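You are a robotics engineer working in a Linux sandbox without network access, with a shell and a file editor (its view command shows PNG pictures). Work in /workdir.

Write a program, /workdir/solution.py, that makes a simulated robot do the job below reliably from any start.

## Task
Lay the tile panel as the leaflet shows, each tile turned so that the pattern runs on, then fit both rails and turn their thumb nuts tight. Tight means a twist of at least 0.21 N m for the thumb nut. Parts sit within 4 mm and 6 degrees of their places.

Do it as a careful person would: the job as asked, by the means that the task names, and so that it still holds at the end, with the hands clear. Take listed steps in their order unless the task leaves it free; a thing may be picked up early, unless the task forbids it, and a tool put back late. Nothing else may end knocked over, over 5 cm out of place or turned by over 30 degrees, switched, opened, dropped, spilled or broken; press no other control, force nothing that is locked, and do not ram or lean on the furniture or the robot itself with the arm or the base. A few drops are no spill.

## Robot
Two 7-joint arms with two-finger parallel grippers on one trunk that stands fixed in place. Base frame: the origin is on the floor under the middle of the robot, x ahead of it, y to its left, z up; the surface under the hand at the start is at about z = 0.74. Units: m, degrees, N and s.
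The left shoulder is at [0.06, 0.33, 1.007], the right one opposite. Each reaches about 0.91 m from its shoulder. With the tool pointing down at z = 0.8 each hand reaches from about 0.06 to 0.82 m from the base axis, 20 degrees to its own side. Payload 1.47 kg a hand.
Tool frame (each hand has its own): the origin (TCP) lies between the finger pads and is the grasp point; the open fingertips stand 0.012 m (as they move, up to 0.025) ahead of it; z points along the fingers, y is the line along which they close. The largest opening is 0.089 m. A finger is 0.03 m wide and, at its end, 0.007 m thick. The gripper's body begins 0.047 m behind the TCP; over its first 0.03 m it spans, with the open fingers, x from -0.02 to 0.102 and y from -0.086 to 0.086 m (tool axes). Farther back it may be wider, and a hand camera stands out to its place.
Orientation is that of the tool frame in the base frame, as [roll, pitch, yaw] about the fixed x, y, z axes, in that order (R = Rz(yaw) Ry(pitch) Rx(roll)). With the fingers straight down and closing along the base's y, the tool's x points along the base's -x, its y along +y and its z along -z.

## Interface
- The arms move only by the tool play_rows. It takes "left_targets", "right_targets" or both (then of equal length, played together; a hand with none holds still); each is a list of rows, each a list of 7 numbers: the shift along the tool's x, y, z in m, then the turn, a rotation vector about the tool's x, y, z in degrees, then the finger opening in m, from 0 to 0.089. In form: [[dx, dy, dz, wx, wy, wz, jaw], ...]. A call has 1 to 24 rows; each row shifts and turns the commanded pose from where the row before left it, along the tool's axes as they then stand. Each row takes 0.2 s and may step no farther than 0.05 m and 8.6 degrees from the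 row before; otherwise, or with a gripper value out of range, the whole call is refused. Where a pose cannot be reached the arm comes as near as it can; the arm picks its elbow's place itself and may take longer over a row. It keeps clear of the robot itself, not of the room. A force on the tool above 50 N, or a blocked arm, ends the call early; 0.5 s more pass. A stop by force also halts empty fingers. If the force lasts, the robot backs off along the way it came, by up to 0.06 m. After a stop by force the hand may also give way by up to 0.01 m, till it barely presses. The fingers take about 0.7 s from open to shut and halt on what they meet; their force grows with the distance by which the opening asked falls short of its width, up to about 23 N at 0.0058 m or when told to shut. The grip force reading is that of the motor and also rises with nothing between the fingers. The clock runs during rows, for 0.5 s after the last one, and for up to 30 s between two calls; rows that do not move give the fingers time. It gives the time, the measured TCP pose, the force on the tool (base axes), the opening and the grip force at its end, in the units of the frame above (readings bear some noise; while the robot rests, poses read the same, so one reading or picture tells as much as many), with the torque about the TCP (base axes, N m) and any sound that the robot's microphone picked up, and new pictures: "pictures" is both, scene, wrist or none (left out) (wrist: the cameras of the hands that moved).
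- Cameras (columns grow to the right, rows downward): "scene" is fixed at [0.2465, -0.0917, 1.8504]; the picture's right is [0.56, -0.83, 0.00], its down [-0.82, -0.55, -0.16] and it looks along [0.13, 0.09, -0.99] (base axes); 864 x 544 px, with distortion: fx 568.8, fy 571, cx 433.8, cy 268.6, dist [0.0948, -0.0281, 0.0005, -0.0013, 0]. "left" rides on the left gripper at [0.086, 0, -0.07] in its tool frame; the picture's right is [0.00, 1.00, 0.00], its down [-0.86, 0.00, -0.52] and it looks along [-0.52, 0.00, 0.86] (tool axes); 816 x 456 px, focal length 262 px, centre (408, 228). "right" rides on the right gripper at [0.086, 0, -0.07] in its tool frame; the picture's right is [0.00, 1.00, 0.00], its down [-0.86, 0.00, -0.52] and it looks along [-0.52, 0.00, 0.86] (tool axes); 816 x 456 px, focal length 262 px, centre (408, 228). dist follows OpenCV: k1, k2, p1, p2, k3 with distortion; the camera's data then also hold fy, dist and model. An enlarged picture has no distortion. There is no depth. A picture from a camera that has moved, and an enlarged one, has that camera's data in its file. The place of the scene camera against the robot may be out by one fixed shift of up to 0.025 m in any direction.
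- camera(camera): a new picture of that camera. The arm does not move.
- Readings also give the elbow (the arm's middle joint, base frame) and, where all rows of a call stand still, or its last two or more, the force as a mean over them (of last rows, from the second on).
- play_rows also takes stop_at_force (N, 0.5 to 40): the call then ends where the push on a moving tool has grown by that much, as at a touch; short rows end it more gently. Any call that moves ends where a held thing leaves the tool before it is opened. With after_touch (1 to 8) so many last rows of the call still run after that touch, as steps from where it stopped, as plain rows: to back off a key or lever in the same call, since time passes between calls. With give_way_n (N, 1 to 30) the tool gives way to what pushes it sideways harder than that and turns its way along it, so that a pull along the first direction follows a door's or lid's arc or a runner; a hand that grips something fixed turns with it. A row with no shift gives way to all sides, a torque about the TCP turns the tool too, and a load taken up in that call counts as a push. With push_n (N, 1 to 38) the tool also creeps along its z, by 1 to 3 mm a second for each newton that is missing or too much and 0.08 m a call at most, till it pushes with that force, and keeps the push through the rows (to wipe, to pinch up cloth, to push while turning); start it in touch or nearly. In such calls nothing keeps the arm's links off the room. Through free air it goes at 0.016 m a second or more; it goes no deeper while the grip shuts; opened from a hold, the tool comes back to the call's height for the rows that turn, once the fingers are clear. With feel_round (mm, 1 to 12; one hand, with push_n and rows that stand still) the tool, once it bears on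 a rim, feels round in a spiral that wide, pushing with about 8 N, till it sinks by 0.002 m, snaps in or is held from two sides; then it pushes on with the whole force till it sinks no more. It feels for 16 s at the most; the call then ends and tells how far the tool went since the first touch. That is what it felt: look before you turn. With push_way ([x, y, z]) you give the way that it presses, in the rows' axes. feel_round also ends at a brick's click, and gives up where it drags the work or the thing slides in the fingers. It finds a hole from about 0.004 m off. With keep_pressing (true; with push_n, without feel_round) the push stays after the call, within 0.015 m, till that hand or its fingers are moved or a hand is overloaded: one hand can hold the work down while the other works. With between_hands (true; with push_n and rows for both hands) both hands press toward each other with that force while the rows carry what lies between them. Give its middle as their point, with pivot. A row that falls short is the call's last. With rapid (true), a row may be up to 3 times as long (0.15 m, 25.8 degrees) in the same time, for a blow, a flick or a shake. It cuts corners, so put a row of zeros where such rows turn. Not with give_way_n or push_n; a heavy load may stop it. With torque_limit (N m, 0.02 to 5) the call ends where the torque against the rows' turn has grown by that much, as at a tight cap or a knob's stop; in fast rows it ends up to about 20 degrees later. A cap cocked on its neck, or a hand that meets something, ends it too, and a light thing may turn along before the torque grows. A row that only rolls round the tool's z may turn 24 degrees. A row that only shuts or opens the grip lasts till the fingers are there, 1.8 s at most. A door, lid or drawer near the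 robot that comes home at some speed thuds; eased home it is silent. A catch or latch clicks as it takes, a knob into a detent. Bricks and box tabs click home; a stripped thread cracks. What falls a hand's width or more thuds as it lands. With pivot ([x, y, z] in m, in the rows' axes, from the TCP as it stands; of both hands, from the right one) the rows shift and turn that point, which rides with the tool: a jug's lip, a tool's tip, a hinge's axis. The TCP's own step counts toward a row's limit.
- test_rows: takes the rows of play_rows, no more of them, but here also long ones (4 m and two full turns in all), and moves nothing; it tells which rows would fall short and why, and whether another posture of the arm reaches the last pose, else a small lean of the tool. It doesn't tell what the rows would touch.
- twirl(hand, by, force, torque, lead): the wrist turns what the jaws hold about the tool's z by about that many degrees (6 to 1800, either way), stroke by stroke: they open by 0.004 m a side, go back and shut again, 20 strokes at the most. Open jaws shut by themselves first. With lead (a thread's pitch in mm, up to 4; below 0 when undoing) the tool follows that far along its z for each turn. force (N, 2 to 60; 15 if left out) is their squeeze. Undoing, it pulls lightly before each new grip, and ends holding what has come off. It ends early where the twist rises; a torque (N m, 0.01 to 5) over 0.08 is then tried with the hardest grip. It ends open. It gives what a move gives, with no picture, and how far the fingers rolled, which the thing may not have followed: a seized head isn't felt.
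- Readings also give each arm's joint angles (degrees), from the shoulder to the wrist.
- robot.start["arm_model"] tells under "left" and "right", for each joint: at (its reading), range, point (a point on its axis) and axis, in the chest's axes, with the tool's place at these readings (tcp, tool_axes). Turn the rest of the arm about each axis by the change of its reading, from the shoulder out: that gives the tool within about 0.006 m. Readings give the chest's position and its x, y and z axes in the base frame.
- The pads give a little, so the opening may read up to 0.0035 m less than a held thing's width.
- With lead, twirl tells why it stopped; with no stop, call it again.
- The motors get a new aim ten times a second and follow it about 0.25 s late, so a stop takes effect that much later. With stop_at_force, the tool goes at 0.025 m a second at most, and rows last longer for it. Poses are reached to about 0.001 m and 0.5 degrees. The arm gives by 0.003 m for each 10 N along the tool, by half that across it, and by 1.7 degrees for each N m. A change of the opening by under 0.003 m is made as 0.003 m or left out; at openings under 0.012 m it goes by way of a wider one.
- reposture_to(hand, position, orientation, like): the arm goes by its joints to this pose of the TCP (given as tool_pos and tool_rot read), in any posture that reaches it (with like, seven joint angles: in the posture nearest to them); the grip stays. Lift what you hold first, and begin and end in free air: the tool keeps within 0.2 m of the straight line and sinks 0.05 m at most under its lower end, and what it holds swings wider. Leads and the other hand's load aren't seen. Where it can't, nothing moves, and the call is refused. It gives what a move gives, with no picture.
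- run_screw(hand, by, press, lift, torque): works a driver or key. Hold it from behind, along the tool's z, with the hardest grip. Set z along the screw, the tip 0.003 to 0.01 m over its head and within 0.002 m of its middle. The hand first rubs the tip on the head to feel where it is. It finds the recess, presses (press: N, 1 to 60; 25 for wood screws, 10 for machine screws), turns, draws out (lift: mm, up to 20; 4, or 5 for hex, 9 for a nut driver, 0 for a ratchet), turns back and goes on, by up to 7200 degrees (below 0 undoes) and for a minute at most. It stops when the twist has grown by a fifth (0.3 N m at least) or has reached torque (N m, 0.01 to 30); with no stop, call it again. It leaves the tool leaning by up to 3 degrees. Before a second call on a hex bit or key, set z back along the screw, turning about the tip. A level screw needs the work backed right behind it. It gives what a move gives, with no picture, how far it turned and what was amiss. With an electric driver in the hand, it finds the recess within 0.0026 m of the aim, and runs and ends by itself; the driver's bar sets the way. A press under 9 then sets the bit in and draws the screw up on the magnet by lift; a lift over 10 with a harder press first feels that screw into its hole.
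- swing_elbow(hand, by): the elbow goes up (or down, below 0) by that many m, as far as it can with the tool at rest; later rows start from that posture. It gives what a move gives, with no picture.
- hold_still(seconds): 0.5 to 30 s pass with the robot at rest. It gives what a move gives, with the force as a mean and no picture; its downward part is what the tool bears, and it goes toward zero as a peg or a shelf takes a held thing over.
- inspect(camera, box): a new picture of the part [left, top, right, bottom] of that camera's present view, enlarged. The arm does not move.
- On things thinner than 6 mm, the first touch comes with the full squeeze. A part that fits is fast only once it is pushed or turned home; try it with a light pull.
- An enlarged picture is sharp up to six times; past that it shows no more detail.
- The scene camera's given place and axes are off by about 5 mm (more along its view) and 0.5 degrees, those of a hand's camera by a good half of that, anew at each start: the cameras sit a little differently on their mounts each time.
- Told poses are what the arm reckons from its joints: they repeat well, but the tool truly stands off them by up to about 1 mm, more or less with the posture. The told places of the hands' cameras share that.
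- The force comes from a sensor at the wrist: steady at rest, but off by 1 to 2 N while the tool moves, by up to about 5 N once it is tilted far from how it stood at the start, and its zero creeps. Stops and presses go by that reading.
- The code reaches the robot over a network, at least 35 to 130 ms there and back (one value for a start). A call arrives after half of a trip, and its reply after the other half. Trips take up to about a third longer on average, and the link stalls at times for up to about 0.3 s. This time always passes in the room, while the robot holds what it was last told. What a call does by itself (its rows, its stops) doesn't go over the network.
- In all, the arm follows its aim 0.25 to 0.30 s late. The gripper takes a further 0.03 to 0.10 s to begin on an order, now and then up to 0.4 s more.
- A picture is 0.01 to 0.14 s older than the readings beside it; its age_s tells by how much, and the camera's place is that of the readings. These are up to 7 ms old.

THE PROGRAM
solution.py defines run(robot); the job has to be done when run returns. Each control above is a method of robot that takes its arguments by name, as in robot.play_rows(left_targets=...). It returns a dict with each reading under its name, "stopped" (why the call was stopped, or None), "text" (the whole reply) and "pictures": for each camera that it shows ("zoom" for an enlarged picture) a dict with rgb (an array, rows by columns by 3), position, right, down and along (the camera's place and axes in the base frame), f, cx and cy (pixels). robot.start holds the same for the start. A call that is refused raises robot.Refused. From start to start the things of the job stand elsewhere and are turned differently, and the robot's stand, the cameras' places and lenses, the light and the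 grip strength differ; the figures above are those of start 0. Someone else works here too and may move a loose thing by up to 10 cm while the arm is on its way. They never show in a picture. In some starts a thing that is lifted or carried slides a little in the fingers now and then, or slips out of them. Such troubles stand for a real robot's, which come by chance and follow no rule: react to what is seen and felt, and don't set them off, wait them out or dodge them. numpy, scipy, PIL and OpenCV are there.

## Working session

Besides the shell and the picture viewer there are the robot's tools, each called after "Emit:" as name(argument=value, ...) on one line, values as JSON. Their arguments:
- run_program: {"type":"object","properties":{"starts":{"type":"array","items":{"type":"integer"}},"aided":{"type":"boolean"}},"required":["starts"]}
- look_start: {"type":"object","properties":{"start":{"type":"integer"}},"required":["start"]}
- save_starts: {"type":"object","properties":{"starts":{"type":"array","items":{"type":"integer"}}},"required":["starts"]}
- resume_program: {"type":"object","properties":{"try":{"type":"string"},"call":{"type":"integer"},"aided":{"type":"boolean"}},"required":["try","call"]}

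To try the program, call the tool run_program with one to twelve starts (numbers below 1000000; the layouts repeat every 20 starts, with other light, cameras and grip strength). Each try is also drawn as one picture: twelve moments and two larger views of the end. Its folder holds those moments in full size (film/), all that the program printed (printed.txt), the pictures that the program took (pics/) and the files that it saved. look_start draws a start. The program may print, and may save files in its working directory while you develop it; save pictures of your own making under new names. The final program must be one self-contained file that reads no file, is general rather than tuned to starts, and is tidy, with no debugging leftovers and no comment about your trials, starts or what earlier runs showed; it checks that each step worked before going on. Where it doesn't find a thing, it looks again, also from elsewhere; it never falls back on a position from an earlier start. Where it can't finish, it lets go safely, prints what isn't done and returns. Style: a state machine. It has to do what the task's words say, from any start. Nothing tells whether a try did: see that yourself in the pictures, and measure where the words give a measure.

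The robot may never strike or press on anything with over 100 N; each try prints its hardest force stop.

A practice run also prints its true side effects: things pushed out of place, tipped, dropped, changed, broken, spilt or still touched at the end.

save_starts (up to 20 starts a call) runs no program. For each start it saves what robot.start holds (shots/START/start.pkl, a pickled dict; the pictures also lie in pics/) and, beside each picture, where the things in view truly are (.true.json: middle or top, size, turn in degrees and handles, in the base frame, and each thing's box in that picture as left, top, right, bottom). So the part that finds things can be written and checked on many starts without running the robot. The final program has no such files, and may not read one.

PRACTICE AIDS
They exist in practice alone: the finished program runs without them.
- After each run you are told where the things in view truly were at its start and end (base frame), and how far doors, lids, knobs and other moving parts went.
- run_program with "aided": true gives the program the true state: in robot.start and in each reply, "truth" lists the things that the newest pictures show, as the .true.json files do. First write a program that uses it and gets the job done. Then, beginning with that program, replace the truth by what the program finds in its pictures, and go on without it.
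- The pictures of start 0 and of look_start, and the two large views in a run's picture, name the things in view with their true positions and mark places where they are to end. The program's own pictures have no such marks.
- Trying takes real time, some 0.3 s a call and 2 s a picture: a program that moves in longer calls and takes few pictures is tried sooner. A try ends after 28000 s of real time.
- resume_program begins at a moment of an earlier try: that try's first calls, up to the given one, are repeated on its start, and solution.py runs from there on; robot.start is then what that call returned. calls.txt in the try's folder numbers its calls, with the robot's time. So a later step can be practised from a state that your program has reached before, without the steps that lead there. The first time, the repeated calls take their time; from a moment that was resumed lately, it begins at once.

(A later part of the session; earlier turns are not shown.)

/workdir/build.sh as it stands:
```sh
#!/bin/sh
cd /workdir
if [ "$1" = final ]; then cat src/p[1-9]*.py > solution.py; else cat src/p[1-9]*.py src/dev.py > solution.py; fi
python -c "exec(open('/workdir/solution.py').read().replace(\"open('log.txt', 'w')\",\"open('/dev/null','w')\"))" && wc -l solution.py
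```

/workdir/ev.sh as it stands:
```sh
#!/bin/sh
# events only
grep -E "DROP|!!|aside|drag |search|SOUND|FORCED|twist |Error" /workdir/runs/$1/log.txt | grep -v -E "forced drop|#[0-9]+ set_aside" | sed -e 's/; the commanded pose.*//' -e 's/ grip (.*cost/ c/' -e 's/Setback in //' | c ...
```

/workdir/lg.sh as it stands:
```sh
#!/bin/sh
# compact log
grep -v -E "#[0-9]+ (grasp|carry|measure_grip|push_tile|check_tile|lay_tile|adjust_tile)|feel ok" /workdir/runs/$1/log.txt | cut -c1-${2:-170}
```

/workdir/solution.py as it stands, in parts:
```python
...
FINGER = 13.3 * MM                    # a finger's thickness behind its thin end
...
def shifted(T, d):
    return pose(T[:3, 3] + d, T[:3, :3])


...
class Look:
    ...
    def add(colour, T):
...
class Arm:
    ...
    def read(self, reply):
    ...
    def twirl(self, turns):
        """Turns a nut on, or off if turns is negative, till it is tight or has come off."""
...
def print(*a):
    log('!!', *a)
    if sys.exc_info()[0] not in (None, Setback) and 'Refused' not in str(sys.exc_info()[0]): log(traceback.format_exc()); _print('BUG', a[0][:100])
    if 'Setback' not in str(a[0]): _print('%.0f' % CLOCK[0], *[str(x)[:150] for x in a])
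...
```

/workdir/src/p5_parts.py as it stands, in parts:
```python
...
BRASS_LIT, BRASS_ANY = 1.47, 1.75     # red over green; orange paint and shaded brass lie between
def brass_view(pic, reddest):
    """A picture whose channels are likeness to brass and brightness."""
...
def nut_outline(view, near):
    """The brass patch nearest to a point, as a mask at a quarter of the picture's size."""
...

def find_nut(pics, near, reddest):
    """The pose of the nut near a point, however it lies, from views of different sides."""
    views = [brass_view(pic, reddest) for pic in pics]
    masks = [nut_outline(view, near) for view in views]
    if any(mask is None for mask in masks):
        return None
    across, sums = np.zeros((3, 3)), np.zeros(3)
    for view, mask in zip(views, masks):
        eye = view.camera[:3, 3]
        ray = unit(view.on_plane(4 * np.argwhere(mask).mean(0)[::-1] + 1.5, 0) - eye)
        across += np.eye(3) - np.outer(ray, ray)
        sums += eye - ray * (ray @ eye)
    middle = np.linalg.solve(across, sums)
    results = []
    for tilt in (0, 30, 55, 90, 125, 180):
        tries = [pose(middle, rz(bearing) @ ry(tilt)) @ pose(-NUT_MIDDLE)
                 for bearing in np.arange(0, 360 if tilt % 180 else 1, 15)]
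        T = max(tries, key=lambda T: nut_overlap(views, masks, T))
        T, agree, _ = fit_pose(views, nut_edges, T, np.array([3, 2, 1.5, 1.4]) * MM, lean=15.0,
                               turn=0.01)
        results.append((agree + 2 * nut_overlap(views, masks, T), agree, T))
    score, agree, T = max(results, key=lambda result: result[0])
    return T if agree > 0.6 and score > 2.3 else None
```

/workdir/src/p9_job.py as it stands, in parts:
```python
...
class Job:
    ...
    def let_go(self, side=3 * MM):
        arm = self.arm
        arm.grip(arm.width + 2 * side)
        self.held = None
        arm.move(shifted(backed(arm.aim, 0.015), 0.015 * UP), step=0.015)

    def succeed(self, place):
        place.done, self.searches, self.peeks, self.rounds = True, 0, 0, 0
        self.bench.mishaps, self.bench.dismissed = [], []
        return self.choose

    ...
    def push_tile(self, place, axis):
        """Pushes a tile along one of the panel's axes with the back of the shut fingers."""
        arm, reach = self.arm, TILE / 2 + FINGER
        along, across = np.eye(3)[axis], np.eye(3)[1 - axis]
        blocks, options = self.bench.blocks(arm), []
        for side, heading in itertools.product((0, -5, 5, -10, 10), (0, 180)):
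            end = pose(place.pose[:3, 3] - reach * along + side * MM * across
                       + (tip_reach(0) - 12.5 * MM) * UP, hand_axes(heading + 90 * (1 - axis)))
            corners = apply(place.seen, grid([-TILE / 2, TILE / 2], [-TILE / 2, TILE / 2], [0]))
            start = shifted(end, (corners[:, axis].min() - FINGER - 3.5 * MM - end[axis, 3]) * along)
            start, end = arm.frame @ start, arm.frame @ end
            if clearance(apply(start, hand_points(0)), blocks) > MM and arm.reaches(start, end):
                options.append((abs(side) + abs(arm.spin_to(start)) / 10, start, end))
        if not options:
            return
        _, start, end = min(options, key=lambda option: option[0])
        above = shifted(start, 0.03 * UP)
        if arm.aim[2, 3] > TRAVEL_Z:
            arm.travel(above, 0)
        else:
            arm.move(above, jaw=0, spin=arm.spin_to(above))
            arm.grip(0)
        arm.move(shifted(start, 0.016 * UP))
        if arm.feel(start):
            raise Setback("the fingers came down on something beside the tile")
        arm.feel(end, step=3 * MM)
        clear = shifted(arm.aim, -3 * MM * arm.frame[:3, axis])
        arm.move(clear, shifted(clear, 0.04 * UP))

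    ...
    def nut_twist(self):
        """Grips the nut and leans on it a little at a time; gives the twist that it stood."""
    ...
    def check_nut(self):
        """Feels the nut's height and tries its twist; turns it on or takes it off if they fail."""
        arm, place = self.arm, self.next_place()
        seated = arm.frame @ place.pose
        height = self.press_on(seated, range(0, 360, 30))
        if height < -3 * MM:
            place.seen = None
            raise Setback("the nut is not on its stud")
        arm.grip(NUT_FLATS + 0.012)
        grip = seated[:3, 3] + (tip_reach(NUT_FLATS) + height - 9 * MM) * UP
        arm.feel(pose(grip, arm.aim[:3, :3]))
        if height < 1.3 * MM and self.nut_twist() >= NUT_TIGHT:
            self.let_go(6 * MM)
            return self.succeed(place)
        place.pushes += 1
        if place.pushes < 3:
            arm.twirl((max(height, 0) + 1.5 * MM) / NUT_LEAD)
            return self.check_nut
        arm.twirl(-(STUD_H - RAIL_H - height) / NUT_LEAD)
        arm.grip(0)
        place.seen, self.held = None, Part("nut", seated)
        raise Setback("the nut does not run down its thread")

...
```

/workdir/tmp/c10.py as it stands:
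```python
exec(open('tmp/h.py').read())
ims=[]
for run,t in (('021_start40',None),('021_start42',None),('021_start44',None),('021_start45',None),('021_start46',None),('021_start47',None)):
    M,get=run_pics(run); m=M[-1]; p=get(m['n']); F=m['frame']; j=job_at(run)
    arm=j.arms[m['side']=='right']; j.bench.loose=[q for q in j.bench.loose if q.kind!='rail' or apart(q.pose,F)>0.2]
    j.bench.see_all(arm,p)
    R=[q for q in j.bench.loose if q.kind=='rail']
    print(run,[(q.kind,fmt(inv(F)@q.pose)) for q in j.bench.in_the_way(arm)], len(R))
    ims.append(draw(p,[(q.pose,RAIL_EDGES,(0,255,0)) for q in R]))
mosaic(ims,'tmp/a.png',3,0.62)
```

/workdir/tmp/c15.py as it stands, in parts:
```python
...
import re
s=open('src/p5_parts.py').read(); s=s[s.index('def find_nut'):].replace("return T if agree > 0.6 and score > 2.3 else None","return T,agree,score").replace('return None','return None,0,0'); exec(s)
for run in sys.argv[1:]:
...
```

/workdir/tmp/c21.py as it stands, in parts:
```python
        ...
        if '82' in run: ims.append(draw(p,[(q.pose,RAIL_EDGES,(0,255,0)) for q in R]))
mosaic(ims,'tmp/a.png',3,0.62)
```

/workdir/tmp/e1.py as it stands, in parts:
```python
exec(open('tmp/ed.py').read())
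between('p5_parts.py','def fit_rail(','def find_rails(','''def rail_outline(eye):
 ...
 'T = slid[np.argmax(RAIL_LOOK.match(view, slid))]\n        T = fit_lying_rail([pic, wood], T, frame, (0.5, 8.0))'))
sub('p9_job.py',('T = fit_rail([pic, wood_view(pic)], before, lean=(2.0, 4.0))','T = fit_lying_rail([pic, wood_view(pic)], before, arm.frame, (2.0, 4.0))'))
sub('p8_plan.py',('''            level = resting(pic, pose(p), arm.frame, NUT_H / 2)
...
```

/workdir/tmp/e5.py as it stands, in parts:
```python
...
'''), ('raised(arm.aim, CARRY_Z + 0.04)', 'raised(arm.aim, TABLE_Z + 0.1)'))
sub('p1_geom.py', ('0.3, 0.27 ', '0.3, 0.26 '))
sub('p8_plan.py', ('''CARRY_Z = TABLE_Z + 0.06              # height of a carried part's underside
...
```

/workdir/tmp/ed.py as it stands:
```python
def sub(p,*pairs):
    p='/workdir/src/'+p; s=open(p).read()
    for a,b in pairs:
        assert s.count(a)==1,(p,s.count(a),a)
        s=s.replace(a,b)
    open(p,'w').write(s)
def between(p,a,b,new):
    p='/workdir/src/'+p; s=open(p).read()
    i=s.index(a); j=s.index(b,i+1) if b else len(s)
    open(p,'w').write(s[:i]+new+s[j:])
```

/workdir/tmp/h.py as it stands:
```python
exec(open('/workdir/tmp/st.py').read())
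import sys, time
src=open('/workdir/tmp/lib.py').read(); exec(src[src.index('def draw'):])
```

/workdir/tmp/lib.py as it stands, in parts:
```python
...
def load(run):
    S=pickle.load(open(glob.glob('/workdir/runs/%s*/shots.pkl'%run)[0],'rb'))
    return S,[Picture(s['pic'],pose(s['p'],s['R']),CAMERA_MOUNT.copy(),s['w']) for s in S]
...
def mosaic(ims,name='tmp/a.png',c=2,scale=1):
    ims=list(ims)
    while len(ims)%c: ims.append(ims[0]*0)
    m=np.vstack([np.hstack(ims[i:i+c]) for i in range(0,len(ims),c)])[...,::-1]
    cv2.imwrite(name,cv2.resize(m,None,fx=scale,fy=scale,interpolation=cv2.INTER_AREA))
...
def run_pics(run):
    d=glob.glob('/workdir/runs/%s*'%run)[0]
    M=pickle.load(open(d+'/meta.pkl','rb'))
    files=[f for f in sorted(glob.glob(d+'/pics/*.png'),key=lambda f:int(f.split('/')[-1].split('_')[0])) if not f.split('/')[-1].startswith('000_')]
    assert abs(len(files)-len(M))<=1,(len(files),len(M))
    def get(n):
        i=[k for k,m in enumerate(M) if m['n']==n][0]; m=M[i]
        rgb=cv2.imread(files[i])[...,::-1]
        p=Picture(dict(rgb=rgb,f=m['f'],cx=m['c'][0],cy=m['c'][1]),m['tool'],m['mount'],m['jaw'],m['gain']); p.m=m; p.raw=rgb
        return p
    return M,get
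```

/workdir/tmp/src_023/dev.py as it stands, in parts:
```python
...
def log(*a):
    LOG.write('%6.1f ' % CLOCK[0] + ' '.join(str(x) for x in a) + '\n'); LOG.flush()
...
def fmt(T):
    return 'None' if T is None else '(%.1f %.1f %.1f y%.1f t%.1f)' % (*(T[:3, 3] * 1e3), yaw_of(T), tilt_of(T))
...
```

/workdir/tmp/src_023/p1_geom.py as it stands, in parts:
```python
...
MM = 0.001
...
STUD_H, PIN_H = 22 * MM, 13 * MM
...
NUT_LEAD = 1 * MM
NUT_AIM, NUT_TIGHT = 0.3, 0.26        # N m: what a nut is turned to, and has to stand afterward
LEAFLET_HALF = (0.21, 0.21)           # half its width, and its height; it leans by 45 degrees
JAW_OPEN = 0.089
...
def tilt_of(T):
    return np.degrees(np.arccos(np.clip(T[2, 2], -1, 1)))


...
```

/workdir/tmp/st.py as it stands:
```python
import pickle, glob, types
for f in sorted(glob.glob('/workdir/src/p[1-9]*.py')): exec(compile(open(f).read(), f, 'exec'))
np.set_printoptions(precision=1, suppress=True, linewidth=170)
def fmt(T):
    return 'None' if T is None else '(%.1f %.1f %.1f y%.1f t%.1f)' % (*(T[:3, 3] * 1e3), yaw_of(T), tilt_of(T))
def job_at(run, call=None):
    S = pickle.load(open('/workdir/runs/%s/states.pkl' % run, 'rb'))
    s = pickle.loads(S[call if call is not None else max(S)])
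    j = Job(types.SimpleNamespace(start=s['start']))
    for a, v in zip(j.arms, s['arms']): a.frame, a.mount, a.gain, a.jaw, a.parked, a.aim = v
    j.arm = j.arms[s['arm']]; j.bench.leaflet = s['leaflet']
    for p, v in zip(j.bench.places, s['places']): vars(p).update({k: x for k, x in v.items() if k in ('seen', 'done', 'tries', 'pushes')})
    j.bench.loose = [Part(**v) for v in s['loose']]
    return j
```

```bash
cd /workdir && sed -i "s#glob.glob('/workdir/src/p\[1-9\]\*.py')#glob.glob(__import__('os').environ.get('SRC','/workdir/src')+'/p[1-9]*.py')#" tmp/st.py && head -3 tmp/st.py && SRC=/workdir/tmp/src_023 python tmp/c10.py; cat tmp/c20.py; cat tmp/stress.py
```

```text
import pickle, glob, types
for f in sorted(glob.glob(__import__('os').environ.get('SRC','/workdir/src')+'/p[1-9]*.py')): exec(compile(open(f).read(), f, 'exec'))
np.set_printoptions(precision=1, suppress=True, linewidth=170)
021_start40 [('rail', '(14.1 138.0 17.7 y101.8 t11.3)')] 2
021_start42 [('rail', '(-52.4 67.7 25.4 y90.6 t0.5)')] 2
021_start44 [('rail', '(-39.1 86.0 25.8 y89.8 t0.1)')] 2
021_start45 [('rail', '(45.0 -174.6 0.4 y27.1 t3.0)'), ('rail', '(23.3 -44.7 26.5 y47.3 t0.1)')] 3
021_start46 [('rail', '(20.3 -141.1 10.6 y11.7 t6.9)'), ('rail', '(30.0 -23.1 26.6 y61.5 t0.1)')] 3
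021_start47 [('rail', '(-77.1 100.6 26.3 y45.5 t0.3)')] 1
exec(open('tmp/h.py').read())
import re
mode=sys.argv[1]
f={'raw':lambda x:x,'soft1.5':lambda x:255*(1-(1-x/255)**1.5),'soft2':lambda x:255*(1-(1-x/255)**2),'soft3':lambda x:255*(1-(1-x/255)**3),'lin':lambda x:np.minimum(255,x*1.5),'dark':lambda x:x*0.5}[mode]
out=[]
for run in ['021_start%d'%i for i in range(40,48)]+['022_start%d'%i for i in range(60,68)]+['019_start%d'%i for i in (0,21,22,3,24,25,26,27)]:
    M,get=run_pics(run); L=open('runs/%s/log.txt'%run).read(); n=int(re.search(r'#(\d+) survey',L).group(1))
    S=pickle.load(open('runs/%s/states.pkl'%run,'rb')); j=job_at(run,min(S)); j.bench.loose=[]
    for m in [m for m in M if m['n']>n][:2]:
        pic=get(m['n']); pic.rgb=np.float32(f(np.minimum(pic.rgb/pic.gain,255))*pic.gain)
        j.bench.see_all(j.arms[m['side']=='right'],pic)
    c=[sum(p.kind in k for p in j.bench.loose) for k in (COLOURS,['rail'],['nut'])]
    if c!=[16,2,2]: out.append('%s:%s'%(run[9:],c))
print(mode,' '.join(out))
DROP = dict(tile=0.08, rail=0.5, nut=0.7); UNDO = 0.15; MAXSET = 45
_mg = Job.measure_grip
def measure_grip(self):
    _mg(self)
    if self.plan.place is self.bench.places[15] and RNG[0].random() < 0.7:
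        log('FORCED OFFSET'); self.plan.goal = shifted(self.plan.goal, -1.6 * MM * self.arm.frame[:3, 1 - self.plan.gap])
Job.measure_grip = measure_grip
```

```bash
cd /workdir && cat > tmp/e2.py <<'EOF'
exec(open('tmp/ed.py').read())
sub('p1_geom.py',('''NUT_AIM, NUT_TIGHT = 0.3, 0.26        # N m: what a nut is turned to, and has to stand afterward
''','''NUT_AIM, NUT_TIGHT = 0.3, 0.21        # N m: what a nut is turned to, and what counts as tight
'''))
between('p9_job.py','        if height < 1.3 * MM and self.nut_twist()','        arm.twirl(-(STUD_H','''        down, margin = height < 1.3 * MM, (0.05, 0.03, 0.01)[place.pushes]
        tight = down and self.nut_twist() >= NUT_TIGHT + margin
        if tight or down and place.pushes == 2:
            if not tight:
                print(f"Not proven: that {place.name} is tight; it is down, but the fingers slip.")
            self.let_go(6 * MM)
            return self.succeed(place)
        if place.pushes < 2:
            place.pushes += 1
            arm.twirl((max(height, 0) + 1.5 * MM) / NUT_LEAD)
            return self.check_nut
''')
EOF
python tmp/e2.py && sed -n '/def check_nut/,/setbacks and the end/p' src/p9_job.py; ./build.sh final; awk 'length>100{print FILENAME": "FNR": "length}' solution.py; python -m pyflakes solution.py 2>&1 | head; python - <<'EOF'
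import re,ast
s=open('/workdir/solution.py').read(); t=ast.parse(s)
names=set()
for n in ast.walk(t):
    if isinstance(n,(ast.FunctionDef,ast.ClassDef)): names.add(n.name)
    if isinstance(n,ast.Name) and isinstance(n.ctx,ast.Store): names.add(n.id)
    if isinstance(n,ast.Attribute) and isinstance(n.ctx,ast.Store): names.add(n.attr)
for k in sorted(names):
    if len(re.findall(r'\b%s\b'%k,s))<2: print('unused',k)
EOF
```

```text
    def check_nut(self):
        """Feels the nut's height and tries its twist; turns it on or takes it off if they fail."""
        arm, place = self.arm, self.next_place()
        seated = arm.frame @ place.pose
        height = self.press_on(seated, range(0, 360, 30))
        if height < -3 * MM:
            place.seen = None
            raise Setback("the nut is not on its stud")
        arm.grip(NUT_FLATS + 0.012)
        grip = seated[:3, 3] + (tip_reach(NUT_FLATS) + height - 9 * MM) * UP
        arm.feel(pose(grip, arm.aim[:3, :3]))
        down, margin = height < 1.3 * MM, (0.05, 0.03, 0.01)[place.pushes]
        tight = down and self.nut_twist() >= NUT_TIGHT + margin
        if tight or down and place.pushes == 2:
            if not tight:
                print(f"Not proven: that {place.name} is tight; it is down, but the fingers slip.")
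            self.let_go(6 * MM)
            return self.succeed(place)
        if place.pushes < 2:
            place.pushes += 1
            arm.twirl((max(height, 0) + 1.5 * MM) / NUT_LEAD)
            return self.check_nut
        arm.twirl(-(STUD_H - RAIL_H - height) / NUT_LEAD)
        arm.grip(0)
        place.seen, self.held = None, Part("nut", seated)
        raise Setback("the nut does not run down its thread")

    # ---- setbacks and the end
2066 solution.py
solution.py: 1878: 101
python3.13: No module named pyflakes
```

```bash
cd /workdir && cat > tmp/e3.py <<'EOF'
exec(open('tmp/ed.py').read())
sub('p9_job.py',('''            start = shifted(end, (corners[:, axis].min() - FINGER - 3.5 * MM - end[axis, 3]) * along)
''','''            behind = corners[:, axis].min() - FINGER - 3.5 * MM
            start = shifted(end, (behind - end[axis, 3]) * along)
'''))
EOF
python tmp/e3.py && ./build.sh && cat >> solution.py <<'EOF'
RESUME = ('023_start82', 657)
EOF
python - <<'EOF'
import pickle
print(sorted(pickle.load(open('/workdir/runs/023_start82/states.pkl','rb')))[-34:-20]); print(sorted(pickle.load(open('/workdir/runs/023_start81/states.pkl','rb')))[-45:-25])
EOF
sed -n '655,659p' runs/023_start82/calls.txt | cut -c1-120
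```

```text
2234 solution.py
[483, 509, 541, 559, 577, 592, 622, 642, 657, 660, 665, 670, 675, 680]
[332, 345, 371, 399, 427, 454, 482, 510, 541, 571, 601, 608, 624, 627, 630, 639, 655, 662, 700, 706]
655 1017.5 s reposture_to
656 1019.1 s play_rows
657 1019.3 s inspect
658 1022.1 s reposture_to
659 1023.2 s play_rows
```

```bash
cd /workdir && ./build.sh && cat >> solution.py <<'EOF'
_run = run
def run(robot):
    global RESUME
    RESUME = ('023_start82', 657) if robot.start['time'] > 1000 else ('023_start81', 624)
    _run(robot)
EOF
sed -n '622,625p' runs/023_start81/calls.txt | cut -c1-120
```

```text
2234 solution.py
622 934.4 s reposture_to
623 935.8 s play_rows
624 935.9 s inspect
625 958.5 s reposture_to
```

Emit:
resume_program(try="023_start82", call=657, aided=true)

```text
start 82: the program ran to its end; ended at 1569 s after 178 calls; force stops 0; side effects: none; picture: runs/024_start82/film.png
truly, at the start (base frame, m): little red tile middle [0.361, 0.384, 0.756], turned -31.0 degrees; little blue tile middle [0.488, 0.233, 0.76], turned -178.0 degrees; little blue tile middle [0.37, 0.13, 0.76], turned -144.0 degrees; little red tile middle [0.376, -0.24, 0.76], turned -98.0 degrees; little blue tile middle [0.419, -0.341, 0.76], turned 11.0 degrees; little orange tile middle [0.406, -0.421, 0.76], turned -91.0 degrees; little orange tile middle [0.488, 0.145, 0.76], turned -92.0 degrees; little blue tile middle [0.488, -0.333, 0.76], turned 88.0 degrees; little blue tile middle [0.566, 0.126, 0.76], turned -145.0 degrees; little orange tile middle [0.57, -0.333, 0.76], turned 88.0 degrees; little orange tile middle [0.57, -0.245, 0.76], turned 178.0 degrees; little blue tile middle [0.574, 0.305, 0.76], turned 10.0 degrees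; little red tile middle [0.367, 0.284, 0.76], turned 142.0 degrees; little blue tile middle [0.488, 0.397, 0.748], turned -176.0 degrees; little blue tile middle [0.488, -0.245, 0.76], turned -90.0 degrees; little red tile middle [0.558, -0.44, 0.76], turned -51.0 degrees
truly, at the end (base frame, m): little red tile middle [0.453, 0.026, 0.772], turned 1.0 degrees; little blue tile middle [0.503, -0.125, 0.772], turned 180.0 degrees; little blue tile middle [0.553, 0.027, 0.772], turned 0.0 degrees; little red tile middle [0.605, -0.125, 0.772], turned -180.0 degrees; little blue tile middle [0.605, -0.023, 0.772], turned -90.0 degrees; little orange tile middle [0.554, -0.024, 0.772], turned -90.0 degrees; little orange tile middle [0.503, -0.024, 0.772], turned 0.0 degrees; little blue tile middle [0.605, -0.073, 0.772], turned -90.0 degrees; little blue tile middle [0.453, -0.074, 0.772], turned 90.0 degrees; little orange tile middle [0.555, -0.074, 0.772], turned -180.0 degrees; little orange tile middle [0.504, -0.074, 0.772], turned 90.0 degrees; little blue tile middle [0.453, -0.024, 0.772], turned 90.0 degrees; little red tile middle [0.604, 0.027, 0.772], turned -90.0 degrees; little blue tile middle [0.503, 0.027, 0.772], turned 0.0 degrees; little blue tile middle [0.554, -0.125, 0.772], turned -180.0 degrees; little red tile middle [0.453, -0.124, 0.772], turned 90.0 degrees
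1569 The panel is laid and fastened.
```

Emit:
resume_program(try="023_start81", call=624, aided=true)

```text
start 81: the program ran to its end; ended at 1496 s after 251 calls; force stops 0; side effects: none; picture: runs/025_start81/film.png
truly, at the start (base frame, m): little red tile middle [0.395, 0.439, 0.76], turned 130.0 degrees; little blue tile middle [0.379, 0.551, 0.748], turned -101.0 degrees; little blue tile middle [0.444, 0.309, 0.76], turned -98.0 degrees; little red tile middle [0.406, -0.095, 0.76], turned 1.0 degrees; little blue tile middle [0.384, -0.227, 0.76], turned 96.0 degrees; little orange tile middle [0.406, -0.334, 0.756], turned -75.0 degrees; little orange tile middle [0.742, 0.36, 0.748], turned -125.0 degrees; little blue tile middle [0.566, -0.341, 0.755], turned -19.0 degrees; little blue tile middle [0.57, 0.295, 0.76], turned -3.0 degrees; little orange tile middle [0.588, -0.213, 0.76], turned 102.0 degrees; little orange tile middle [0.582, -0.1, 0.76], turned 91.0 degrees; little blue tile middle [0.581, 0.395, 0.76], turned 30.0 degrees; little red tile middle [0.352, 0.338, 0.756], turned 176.0 degrees; little blue tile middle [0.481, 0.438, 0.76], turned 156.0 degrees; little blue tile middle [0.496, -0.107, 0.76], turned 52.0 degrees; little red tile middle [0.498, -0.251, 0.76], turned 89.0 degrees
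truly, at the end (base frame, m): little red tile middle [0.604, 0.175, 0.772], turned -90.0 degrees; little blue tile middle [0.604, 0.075, 0.772], turned -90.0 degrees; little blue tile middle [0.604, 0.125, 0.772], turned -90.0 degrees; little red tile middle [0.604, 0.024, 0.772], turned -180.0 degrees; little blue tile middle [0.503, 0.025, 0.772], turned -180.0 degrees; little orange tile middle [0.554, 0.126, 0.772], turned -90.0 degrees; little orange tile middle [0.503, 0.076, 0.772], turned 90.0 degrees; little blue tile middle [0.453, 0.076, 0.772], turned 90.0 degrees; little blue tile middle [0.554, 0.024, 0.772], turned -180.0 degrees; little orange tile middle [0.553, 0.075, 0.772], turned -180.0 degrees; little orange tile middle [0.504, 0.126, 0.772], turned 0.0 degrees; little blue tile middle [0.504, 0.176, 0.772], turned 0.0 degrees; little red tile middle [0.453, 0.026, 0.772], turned 90.0 degrees; little blue tile middle [0.554, 0.176, 0.772], turned 0.0 degrees; little blue tile middle [0.453, 0.126, 0.772], turned 90.0 degrees; little red tile middle [0.454, 0.176, 0.772], turned 0.0 degrees
1496 Not done: the near nut
```

```bash
cd /workdir; ./lg.sh 025_start81 150 | grep -v -E "in hand|stopped" | head -70; echo; ./ev.sh 024_start82
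```

```text
   0.0 #624 peek left
 959.2 plan left nut (537.2 56.3 798.4 y0.0 t0.0) -> the right nut grip (0.0 0.0 16.3 y0.0 t0.0) open 43 cost 14.2 gap None
 959.2 #627 examine_nut left
 969.0 !! Setback in examine_nut: no nut is where one seemed to be
 969.0 #634 recover left
 971.8 #636 inspect left
 975.1   panel 15:0.5,0.2,0.2 16:0.0,0.0,0.0 17:0.0,0.0,0.0 loose 1
 975.1 plan right nut (491.5 -332.4 758.6 y0.0 t0.0) -> the right nut grip (0.0 0.0 19.8 y0.0 t0.0) open 43 cost 16.8 gap None
 975.1 #639 examine_nut left
 987.9 plan right nut (490.2 -339.9 756.2 y-92.8 t54.1) -> aside (489.8 -180.0 771.6 y3.9 t9.1) grip (-10.8 0.7 7.3 y-3.9 t54.1) open 39 cost 13.9 gap
 987.9 #648 approach right
 994.0   seen (490.4 -340.1 756.1 y-92.6 t54.6) truth-est [ 12.7 357.4  21.4] open 34
1003.8 #658 set_aside right
1006.4    feel HIT off [ 0.9 -0.3  3. ] F [-0.5 -0.4  0.3]
1018.3 plan right nut (483.8 -175.1 771.1 y0.0 t0.0) -> the right nut grip (0.0 0.0 16.3 y0.0 t0.0) open 43 cost 13.0 gap None
1018.3 #669 examine_nut right
1028.0 plan right nut (485.7 -180.3 771.0 y0.0 t0.4) -> the right nut grip (0.0 0.0 16.3 y0.0 t0.0) open 43 cost 13.0 gap None
1028.0 #676 approach right
1033.2   seen (485.8 -180.3 771.0 y-0.0 t0.4) truth-est [ 18.2 205.3  10.5] open 43
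1040.8 #686 start_nut right
1043.8    feel HIT off [-0.1 -0.1 11. ] F [ 0.5 -0.3 -0.7]
1059.2    #690 play_rows {'push_n': 3, 'feel_round': 3} right joints allow a turn about the tool's z of: [170.0, -240.0] / the right tool went since t
1122.8    #691 twirl {'hand': 'right', 'by': 1080.0, 'lead': 1.0, 'torque': 0.3} fingers rolled: 1050.0 / strokes: 7 [[0.5277, -0.0128, 0.8118]]
1183.2    #692 twirl {'hand': 'right', 'by': 1080.0, 'lead': 1.0, 'torque': 0.3} fingers rolled: 900.0 / strokes: 6 [[0.528, -0.0127, 0.8096]]
1217.6    #693 twirl {'hand': 'right', 'by': np.float64(579.4501458548718), 'lead': 1.0, 'torque': 0.3} fingers rolled: 246.0 / strokes: 4 [[0.5278, -
1217.6 #693 check_nut right
1223.2    feel HIT off [ 0.2 -0.4  3.9] F [ 0.1 -0.3  0.9]
1228.0 #700 nut_twist right
1239.6    twist 0.34002008395143724 [0.03, 0.02, 0.05, 0.11, 0.08, 0.11, 0.16, 0.16, 0.13, -0.03, -0.06, -0.14, -0.24, -0.29]
1242.2 #716 search right
1251.6   loose nut(538, 48)
1251.6 plan left nut (538.1 48.7 797.4 y0.0 t0.0) -> the near nut grip (0.0 0.0 16.3 y0.0 t0.0) open 43 cost 11.9 gap None
1251.6 #722 examine_nut left
1261.3 !! Setback in examine_nut: no nut is where one seemed to be
1261.3 #729 recover left
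1263.9 #731 inspect left
1267.2   panel 15:0.5,0.2,0.2 16:0.0,0.0,0.0 17:0.0,0.0,0.0 loose 0
1267.2 #734 search left
1275.3   loose 
1275.3 #739 search right
1284.4   loose 
1284.4 #744 search left
1292.8   loose 
1292.8 #749 search right
1298.8   loose 
1298.8 #754 search left
1304.9   loose 
1304.9 #759 search right
1312.7   loose 
1312.7 #764 search left
1320.3   loose 
1320.3 #769 search right
1327.4   loose 
1327.4 #774 search left
1332.7   loose 
1332.7 #779 search right
1338.5   loose 
1338.5 #784 search left
1345.7   loose 
1345.7 #789 search right
1353.9   loose nut(540, 48)
1353.9 plan left nut (540.8 49.0 797.4 y0.0 t0.0) -> the near nut grip (0.0 0.0 16.3 y60.0 t0.0) open 43 cost 11.9 gap None
1353.9 #794 examine_nut left
1363.9 !! Setback in examine_nut: no nut is where one seemed to be
1363.9 #801 recover left
1366.6 #803 inspect left
1369.9   panel 15:0.5,0.2,0.2 16:0.0,0.0,0.0 17:0.0,0.0,0.0 loose 0
1369.9 #806 search left
1379.5   loose nut(536, 61)
1379.5 plan left nut (536.4 61.4 799.1 y0.0 t0.0) -> the near nut grip (0.0 0.0 16.3 y120.0 t0.0) open 43 cost 11.8 gap None

   0.0 #657 search left
1021.9 #660 search left
1082.1 !! examine_nut: no nut is where one seemed to be
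1275.4    #730 stopped: the twist at the wrist rose to the torque asked for
1286.2 #737 nut_twist left
1288.5    twist 0.3400531491198985 [-0.03, -0.33]
1291.2 #741 search left
1298.2 #745 search left
1306.2 #750 search right
1315.5 #755 search left
1334.4 plan right nut (712.8 -367.5 756.2 y-14.0 t54.9) -> aside (489.6 -330.2 770.9 y-1.4 t4.9) c 21.0 gap None
1538.8    #811 stopped: the twist at the wrist rose to the torque asked for
1549.5 #818 nut_twist right
1560.2    twist 0.3294942575328419 [0.01, 0.02, -0.01, 0.0, 0.04, 0.05, 0.08, 0.04, -0.18, -0.21, -0.22, -0.32]
1569.4 !! The panel is laid and fastened.
```

```bash
cd /workdir && cat > tmp/c23.py <<'EOF'
exec(open('tmp/h.py').read())
import re
run='025_start81'
M,get=run_pics(run); L=open('runs/%s/log.txt'%run).read()
ims=[]
for n in (627,722,794):
    ms=[m for m in M if m['n']>n][:2]; pics=[get(m['n']) for m in ms]
    near=np.array([.537,.054,.791])
    for red in (BRASS_ANY,BRASS_LIT):
        views=[brass_view(p,red) for p in pics]; masks=[nut_outline(v,near) for v in views]
        T=find_nut(pics,near,red)
        print(n,red,[None if m is None else int(m.sum()) for m in masks],fmt(T))
    if n!=794:
        for p in pics:
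            ims.append(p.raw); ims+= [np.uint8(np.repeat(brass_view(p,red).rgb[...,:1]*2.5,3,2)) for red in (BRASS_ANY,BRASS_LIT)]
mosaic(ims,'tmp/a.png',3,0.5)
EOF
python tmp/c23.py
```

```text
627 1.75 [1077, None] None
627 1.47 [None, 1444] None
722 1.75 [None, 1015] None
722 1.47 [None, 1466] None
794 1.75 [None, 1000] None
794 1.47 [None, 1436] None
```

View /workdir/tmp/a.png

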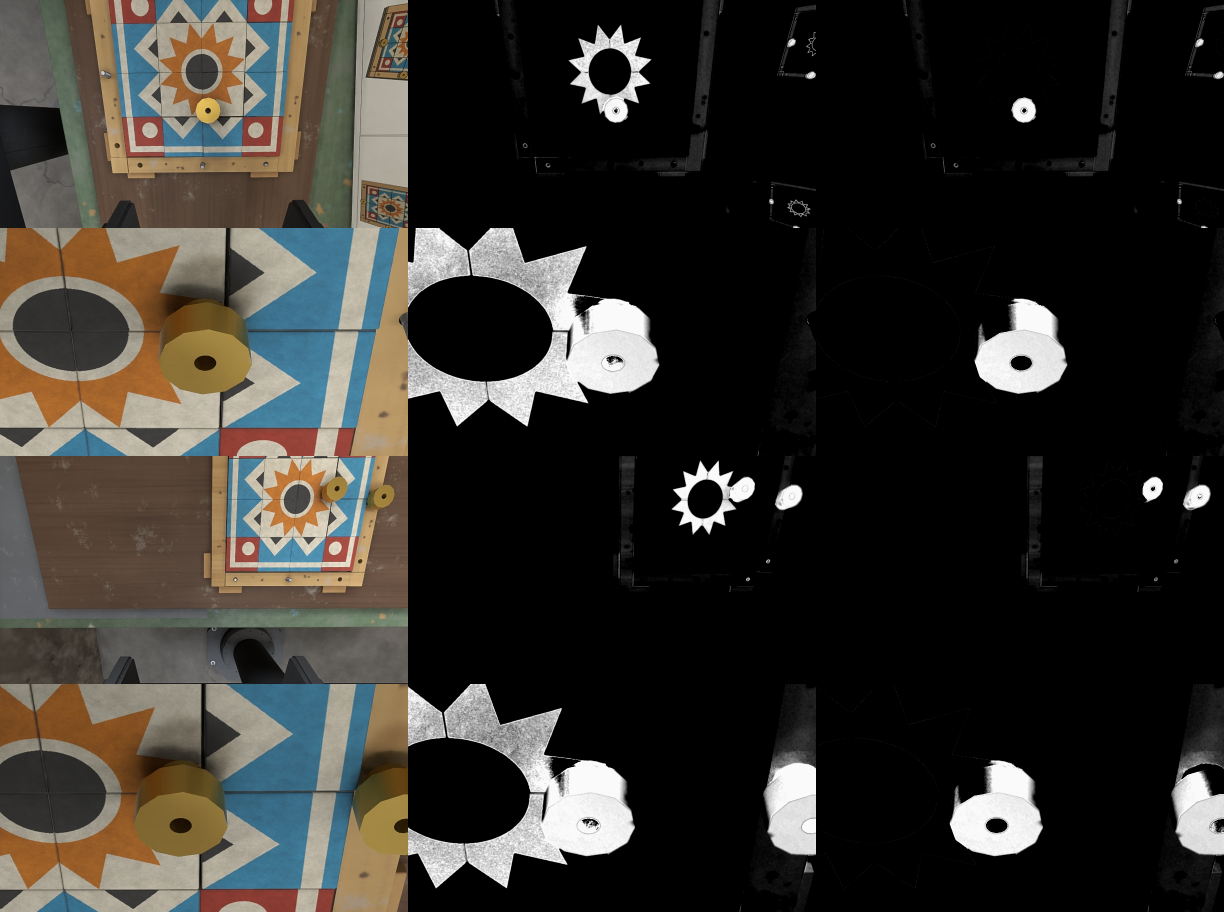

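```bash
cd /workdir && ls runs/025_start81/pics | head -6; sed -i "s/    assert abs(len(files)-len(M))<=1,(len(files),len(M))/    assert abs(len(files)-len(M))<=1,(len(files),len(M))\n    files=files[len(files)-len(M):] if M[0]['n']>20 else files/" tmp/lib.py && cat > tmp/c23.py <<'EOF'
exec(open('tmp/h.py').read())
import re,inspect
src=open('src/p5_parts.py').read(); src=src[src.index('def find_nut'):].replace('    score, agree, T = max','    print("   ",[(round(s,2),round(a,2),int(tilt_of(T))) for s,a,T in results])\n    score, agree, T = max'); exec(src)
run='025_start81'
M,get=run_pics(run); L=open('runs/%s/log.txt'%run).read()
ims=[]
for n in (627,722,794):
    ms=[m for m in M if m['n']>n][:2]; pics=[get(m['n']) for m in ms]
    near=np.array([.537,.054,.791])
    for red in (BRASS_ANY,BRASS_LIT):
        views=[brass_view(p,red) for p in pics]; masks=[nut_outline(v,near) for v in views]
        T=find_nut(pics,near,red)
        print(n,red,[None if m is None else int(m.sum()) for m in masks],fmt(T))
    if n==627:
        for p in pics:
            ims.append(p.raw); ims+= [np.uint8(np.repeat(brass_view(p,red).rgb[...,:1]*2.5,3,2)) for red in (BRASS_ANY,BRASS_LIT)]
mosaic(ims,'tmp/a.png',3,0.4)
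EOF
python tmp/c23.py; cat tmp/c15.py
```

```text
680_zoom.json
680_zoom.png
683_zoom.json
683_zoom.png
687_zoom.json
687_zoom.png
627 1.75 [None, 1626] None
    [(np.float64(2.26), 0.8, 0), (np.float64(1.69), 0.24, 20), (np.float64(1.69), 0.26, 64), (np.float64(1.95), 0.46, 89), (np.float64(1.94), 0.37, 132), (np.float64(1.81), 0.42, 177)]
627 1.47 [1444, 1209] None
    [(np.float64(0.41), 0.19, 6), (np.float64(0.41), 0.18, 25), (np.float64(0.39), 0.16, 49), (np.float64(0.43), 0.2, 91), (np.float64(0.42), 0.19, 127), (np.float64(0.45), 0.23, 169)]
722 1.75 [1015, 1759] None
    [(np.float64(2.23), 0.77, 0), (np.float64(1.67), 0.21, 26), (np.float64(1.76), 0.3, 66), (np.float64(1.97), 0.47, 89), (np.float64(1.96), 0.38, 131), (np.float64(1.81), 0.41, 176)]
722 1.47 [1466, 1292] None
    [(np.float64(0.41), 0.2, 2), (np.float64(0.42), 0.19, 27), (np.float64(0.41), 0.18, 51), (np.float64(0.4), 0.19, 92), (np.float64(0.39), 0.16, 122), (np.float64(0.45), 0.21, 169)]
794 1.75 [1000, 1751] None
    [(np.float64(2.21), 0.74, 0), (np.float64(1.7), 0.24, 22), (np.float64(1.76), 0.29, 65), (np.float64(1.96), 0.46, 89), (np.float64(1.95), 0.37, 131), (np.float64(1.81), 0.41, 177)]
794 1.47 [1436, 1289] None
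exec(open('tmp/h.py').read().replace("for f in sorted","for f in sorted"))
import re
s=open('src/p5_parts.py').read(); s=s[s.index('def find_nut'):].replace("return T if agree > 0.6 and score > 2.3 else None","return T,agree,score").replace('return None','return None,0,0'); exec(s)
for run in sys.argv[1:]:
    M,get=run_pics(run); L=open('runs/%s/log.txt'%run).read().split('\n'); out=[]
    for i,l in enumerate(L):
        if re.search(r'#\d+ examine_nut',l):
            n=int(re.search(r'#(\d+)',l).group(1)); ms=[m for m in M if m['n']>n][:2]
            g=re.search(r'nut \((\S+) (\S+) (\S+) ',L[i-1])
            if not g or len(ms)<2: continue
            near=np.array([float(x) for x in g.groups()])*MM+NUT_MIDDLE
            pics=[get(m['n']) for m in ms]
            r=[find_nut(pics,near,red) for red in (BRASS_ANY,BRASS_LIT)]
            out.append('%d:'%n+('t%.0f %.2f %.2f'%(tilt_of(r[0][0]),r[0][1],r[0][2]) if r[0][0] is not None else 'None')+('' if r[0][2]>2.45 else ' [LIT %.2f %.2f]'%r[1][1:]))
    print(run,' | '.join(out))
```

```bash
cd /workdir && python - <<'EOF'
exec(open('tmp/ed.py').read())
sub('p5_parts.py',('return T if agree > 0.6 and score > 2.3 else None','return T if agree > 0.6 and agree + score > 2.85 else None'))
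EOF
./build.sh && echo "RESUME = ('023_start81', 624)" >> solution.py
```

```text
2234 solution.py
```

Emit:
resume_program(try="023_start81", call=624, aided=true)

```text
start 81: the program ran to its end; ended at 1453 s after 148 calls; force stops 0; side effects: none; picture: runs/026_start81/film.png
truly, at the start (base frame, m): little red tile middle [0.395, 0.439, 0.76], turned 130.0 degrees; little blue tile middle [0.379, 0.551, 0.748], turned -101.0 degrees; little blue tile middle [0.444, 0.309, 0.76], turned -98.0 degrees; little red tile middle [0.406, -0.095, 0.76], turned 1.0 degrees; little blue tile middle [0.384, -0.227, 0.76], turned 96.0 degrees; little orange tile middle [0.406, -0.334, 0.756], turned -75.0 degrees; little orange tile middle [0.742, 0.36, 0.748], turned -125.0 degrees; little blue tile middle [0.566, -0.341, 0.755], turned -19.0 degrees; little blue tile middle [0.57, 0.295, 0.76], turned -3.0 degrees; little orange tile middle [0.588, -0.213, 0.76], turned 102.0 degrees; little orange tile middle [0.582, -0.1, 0.76], turned 91.0 degrees; little blue tile middle [0.581, 0.395, 0.76], turned 30.0 degrees; little red tile middle [0.352, 0.338, 0.756], turned 176.0 degrees; little blue tile middle [0.481, 0.438, 0.76], turned 156.0 degrees; little blue tile middle [0.496, -0.107, 0.76], turned 52.0 degrees; little red tile middle [0.498, -0.251, 0.76], turned 89.0 degrees
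truly, at the end (base frame, m): little red tile middle [0.604, 0.176, 0.772], turned -90.0 degrees; little blue tile middle [0.605, 0.075, 0.772], turned -90.0 degrees; little blue tile middle [0.604, 0.125, 0.772], turned -90.0 degrees; little red tile middle [0.604, 0.025, 0.772], turned -180.0 degrees; little blue tile middle [0.504, 0.025, 0.772], turned -180.0 degrees; little orange tile middle [0.554, 0.126, 0.772], turned -90.0 degrees; little orange tile middle [0.504, 0.076, 0.772], turned 90.0 degrees; little blue tile middle [0.454, 0.076, 0.772], turned 90.0 degrees; little blue tile middle [0.554, 0.024, 0.772], turned -180.0 degrees; little orange tile middle [0.554, 0.076, 0.772], turned -180.0 degrees; little orange tile middle [0.504, 0.126, 0.772], turned 0.0 degrees; little blue tile middle [0.504, 0.176, 0.772], turned 0.0 degrees; little red tile middle [0.454, 0.026, 0.772], turned 90.0 degrees; little blue tile middle [0.554, 0.176, 0.772], turned 0.0 degrees; little blue tile middle [0.454, 0.126, 0.772], turned 90.0 degrees; little red tile middle [0.454, 0.176, 0.772], turned 0.0 degrees
1452 The panel is laid and fastened.
```

```bash
cd /workdir && ./ev.sh 026_start81; ./build.sh final && rm -rf tmp/src_027 && cp -r src tmp/src_027 && grep -c -E "log\(|open\(|pickle" solution.py; grep -n -E "log\(|open\(|pickle" solution.py
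```

```text
1138.4    #650 stopped: the twist at the wrist rose to the torque asked for
1149.3 #657 nut_twist left
1159.3    twist 0.3201594649759526 [0.02, 0.01, 0.03, 0.08, 0.11, 0.11, 0.03, -0.1, -0.17, -0.23, -0.25, -0.33]
1178.6 plan right nut (490.4 -340.2 756.7 y-92.9 t54.8) -> aside (489.1 -180.0 771.2 y3.9 t4.8) c 12.9 gap None
1191.3 !! carry: the right arm did not arrive: stopped in row 3 (right hand): the held thing left the tool
1209.0 plan right nut (490.6 -347.0 753.2 y-92.6 t89.5) -> aside (488.2 -178.3 771.6 y90.0 t9.5) c 17.3 gap None
1422.4    #748 stopped: the twist at the wrist rose to the torque asked for
1433.1 #755 nut_twist right
1443.3    twist 0.31991863136616466 [0.09, 0.07, 0.11, 0.11, 0.15, 0.16, 0.1, -0.02, -0.07, -0.15, -0.22, -0.26]
1452.5 !! The panel is laid and fastened.
2067 solution.py
2
318:        tones = np.log(colours + 20.0)
751:    return pic.recoloured(np.dstack([100 * brass, 40 * np.log(g), 0 * g]))
```

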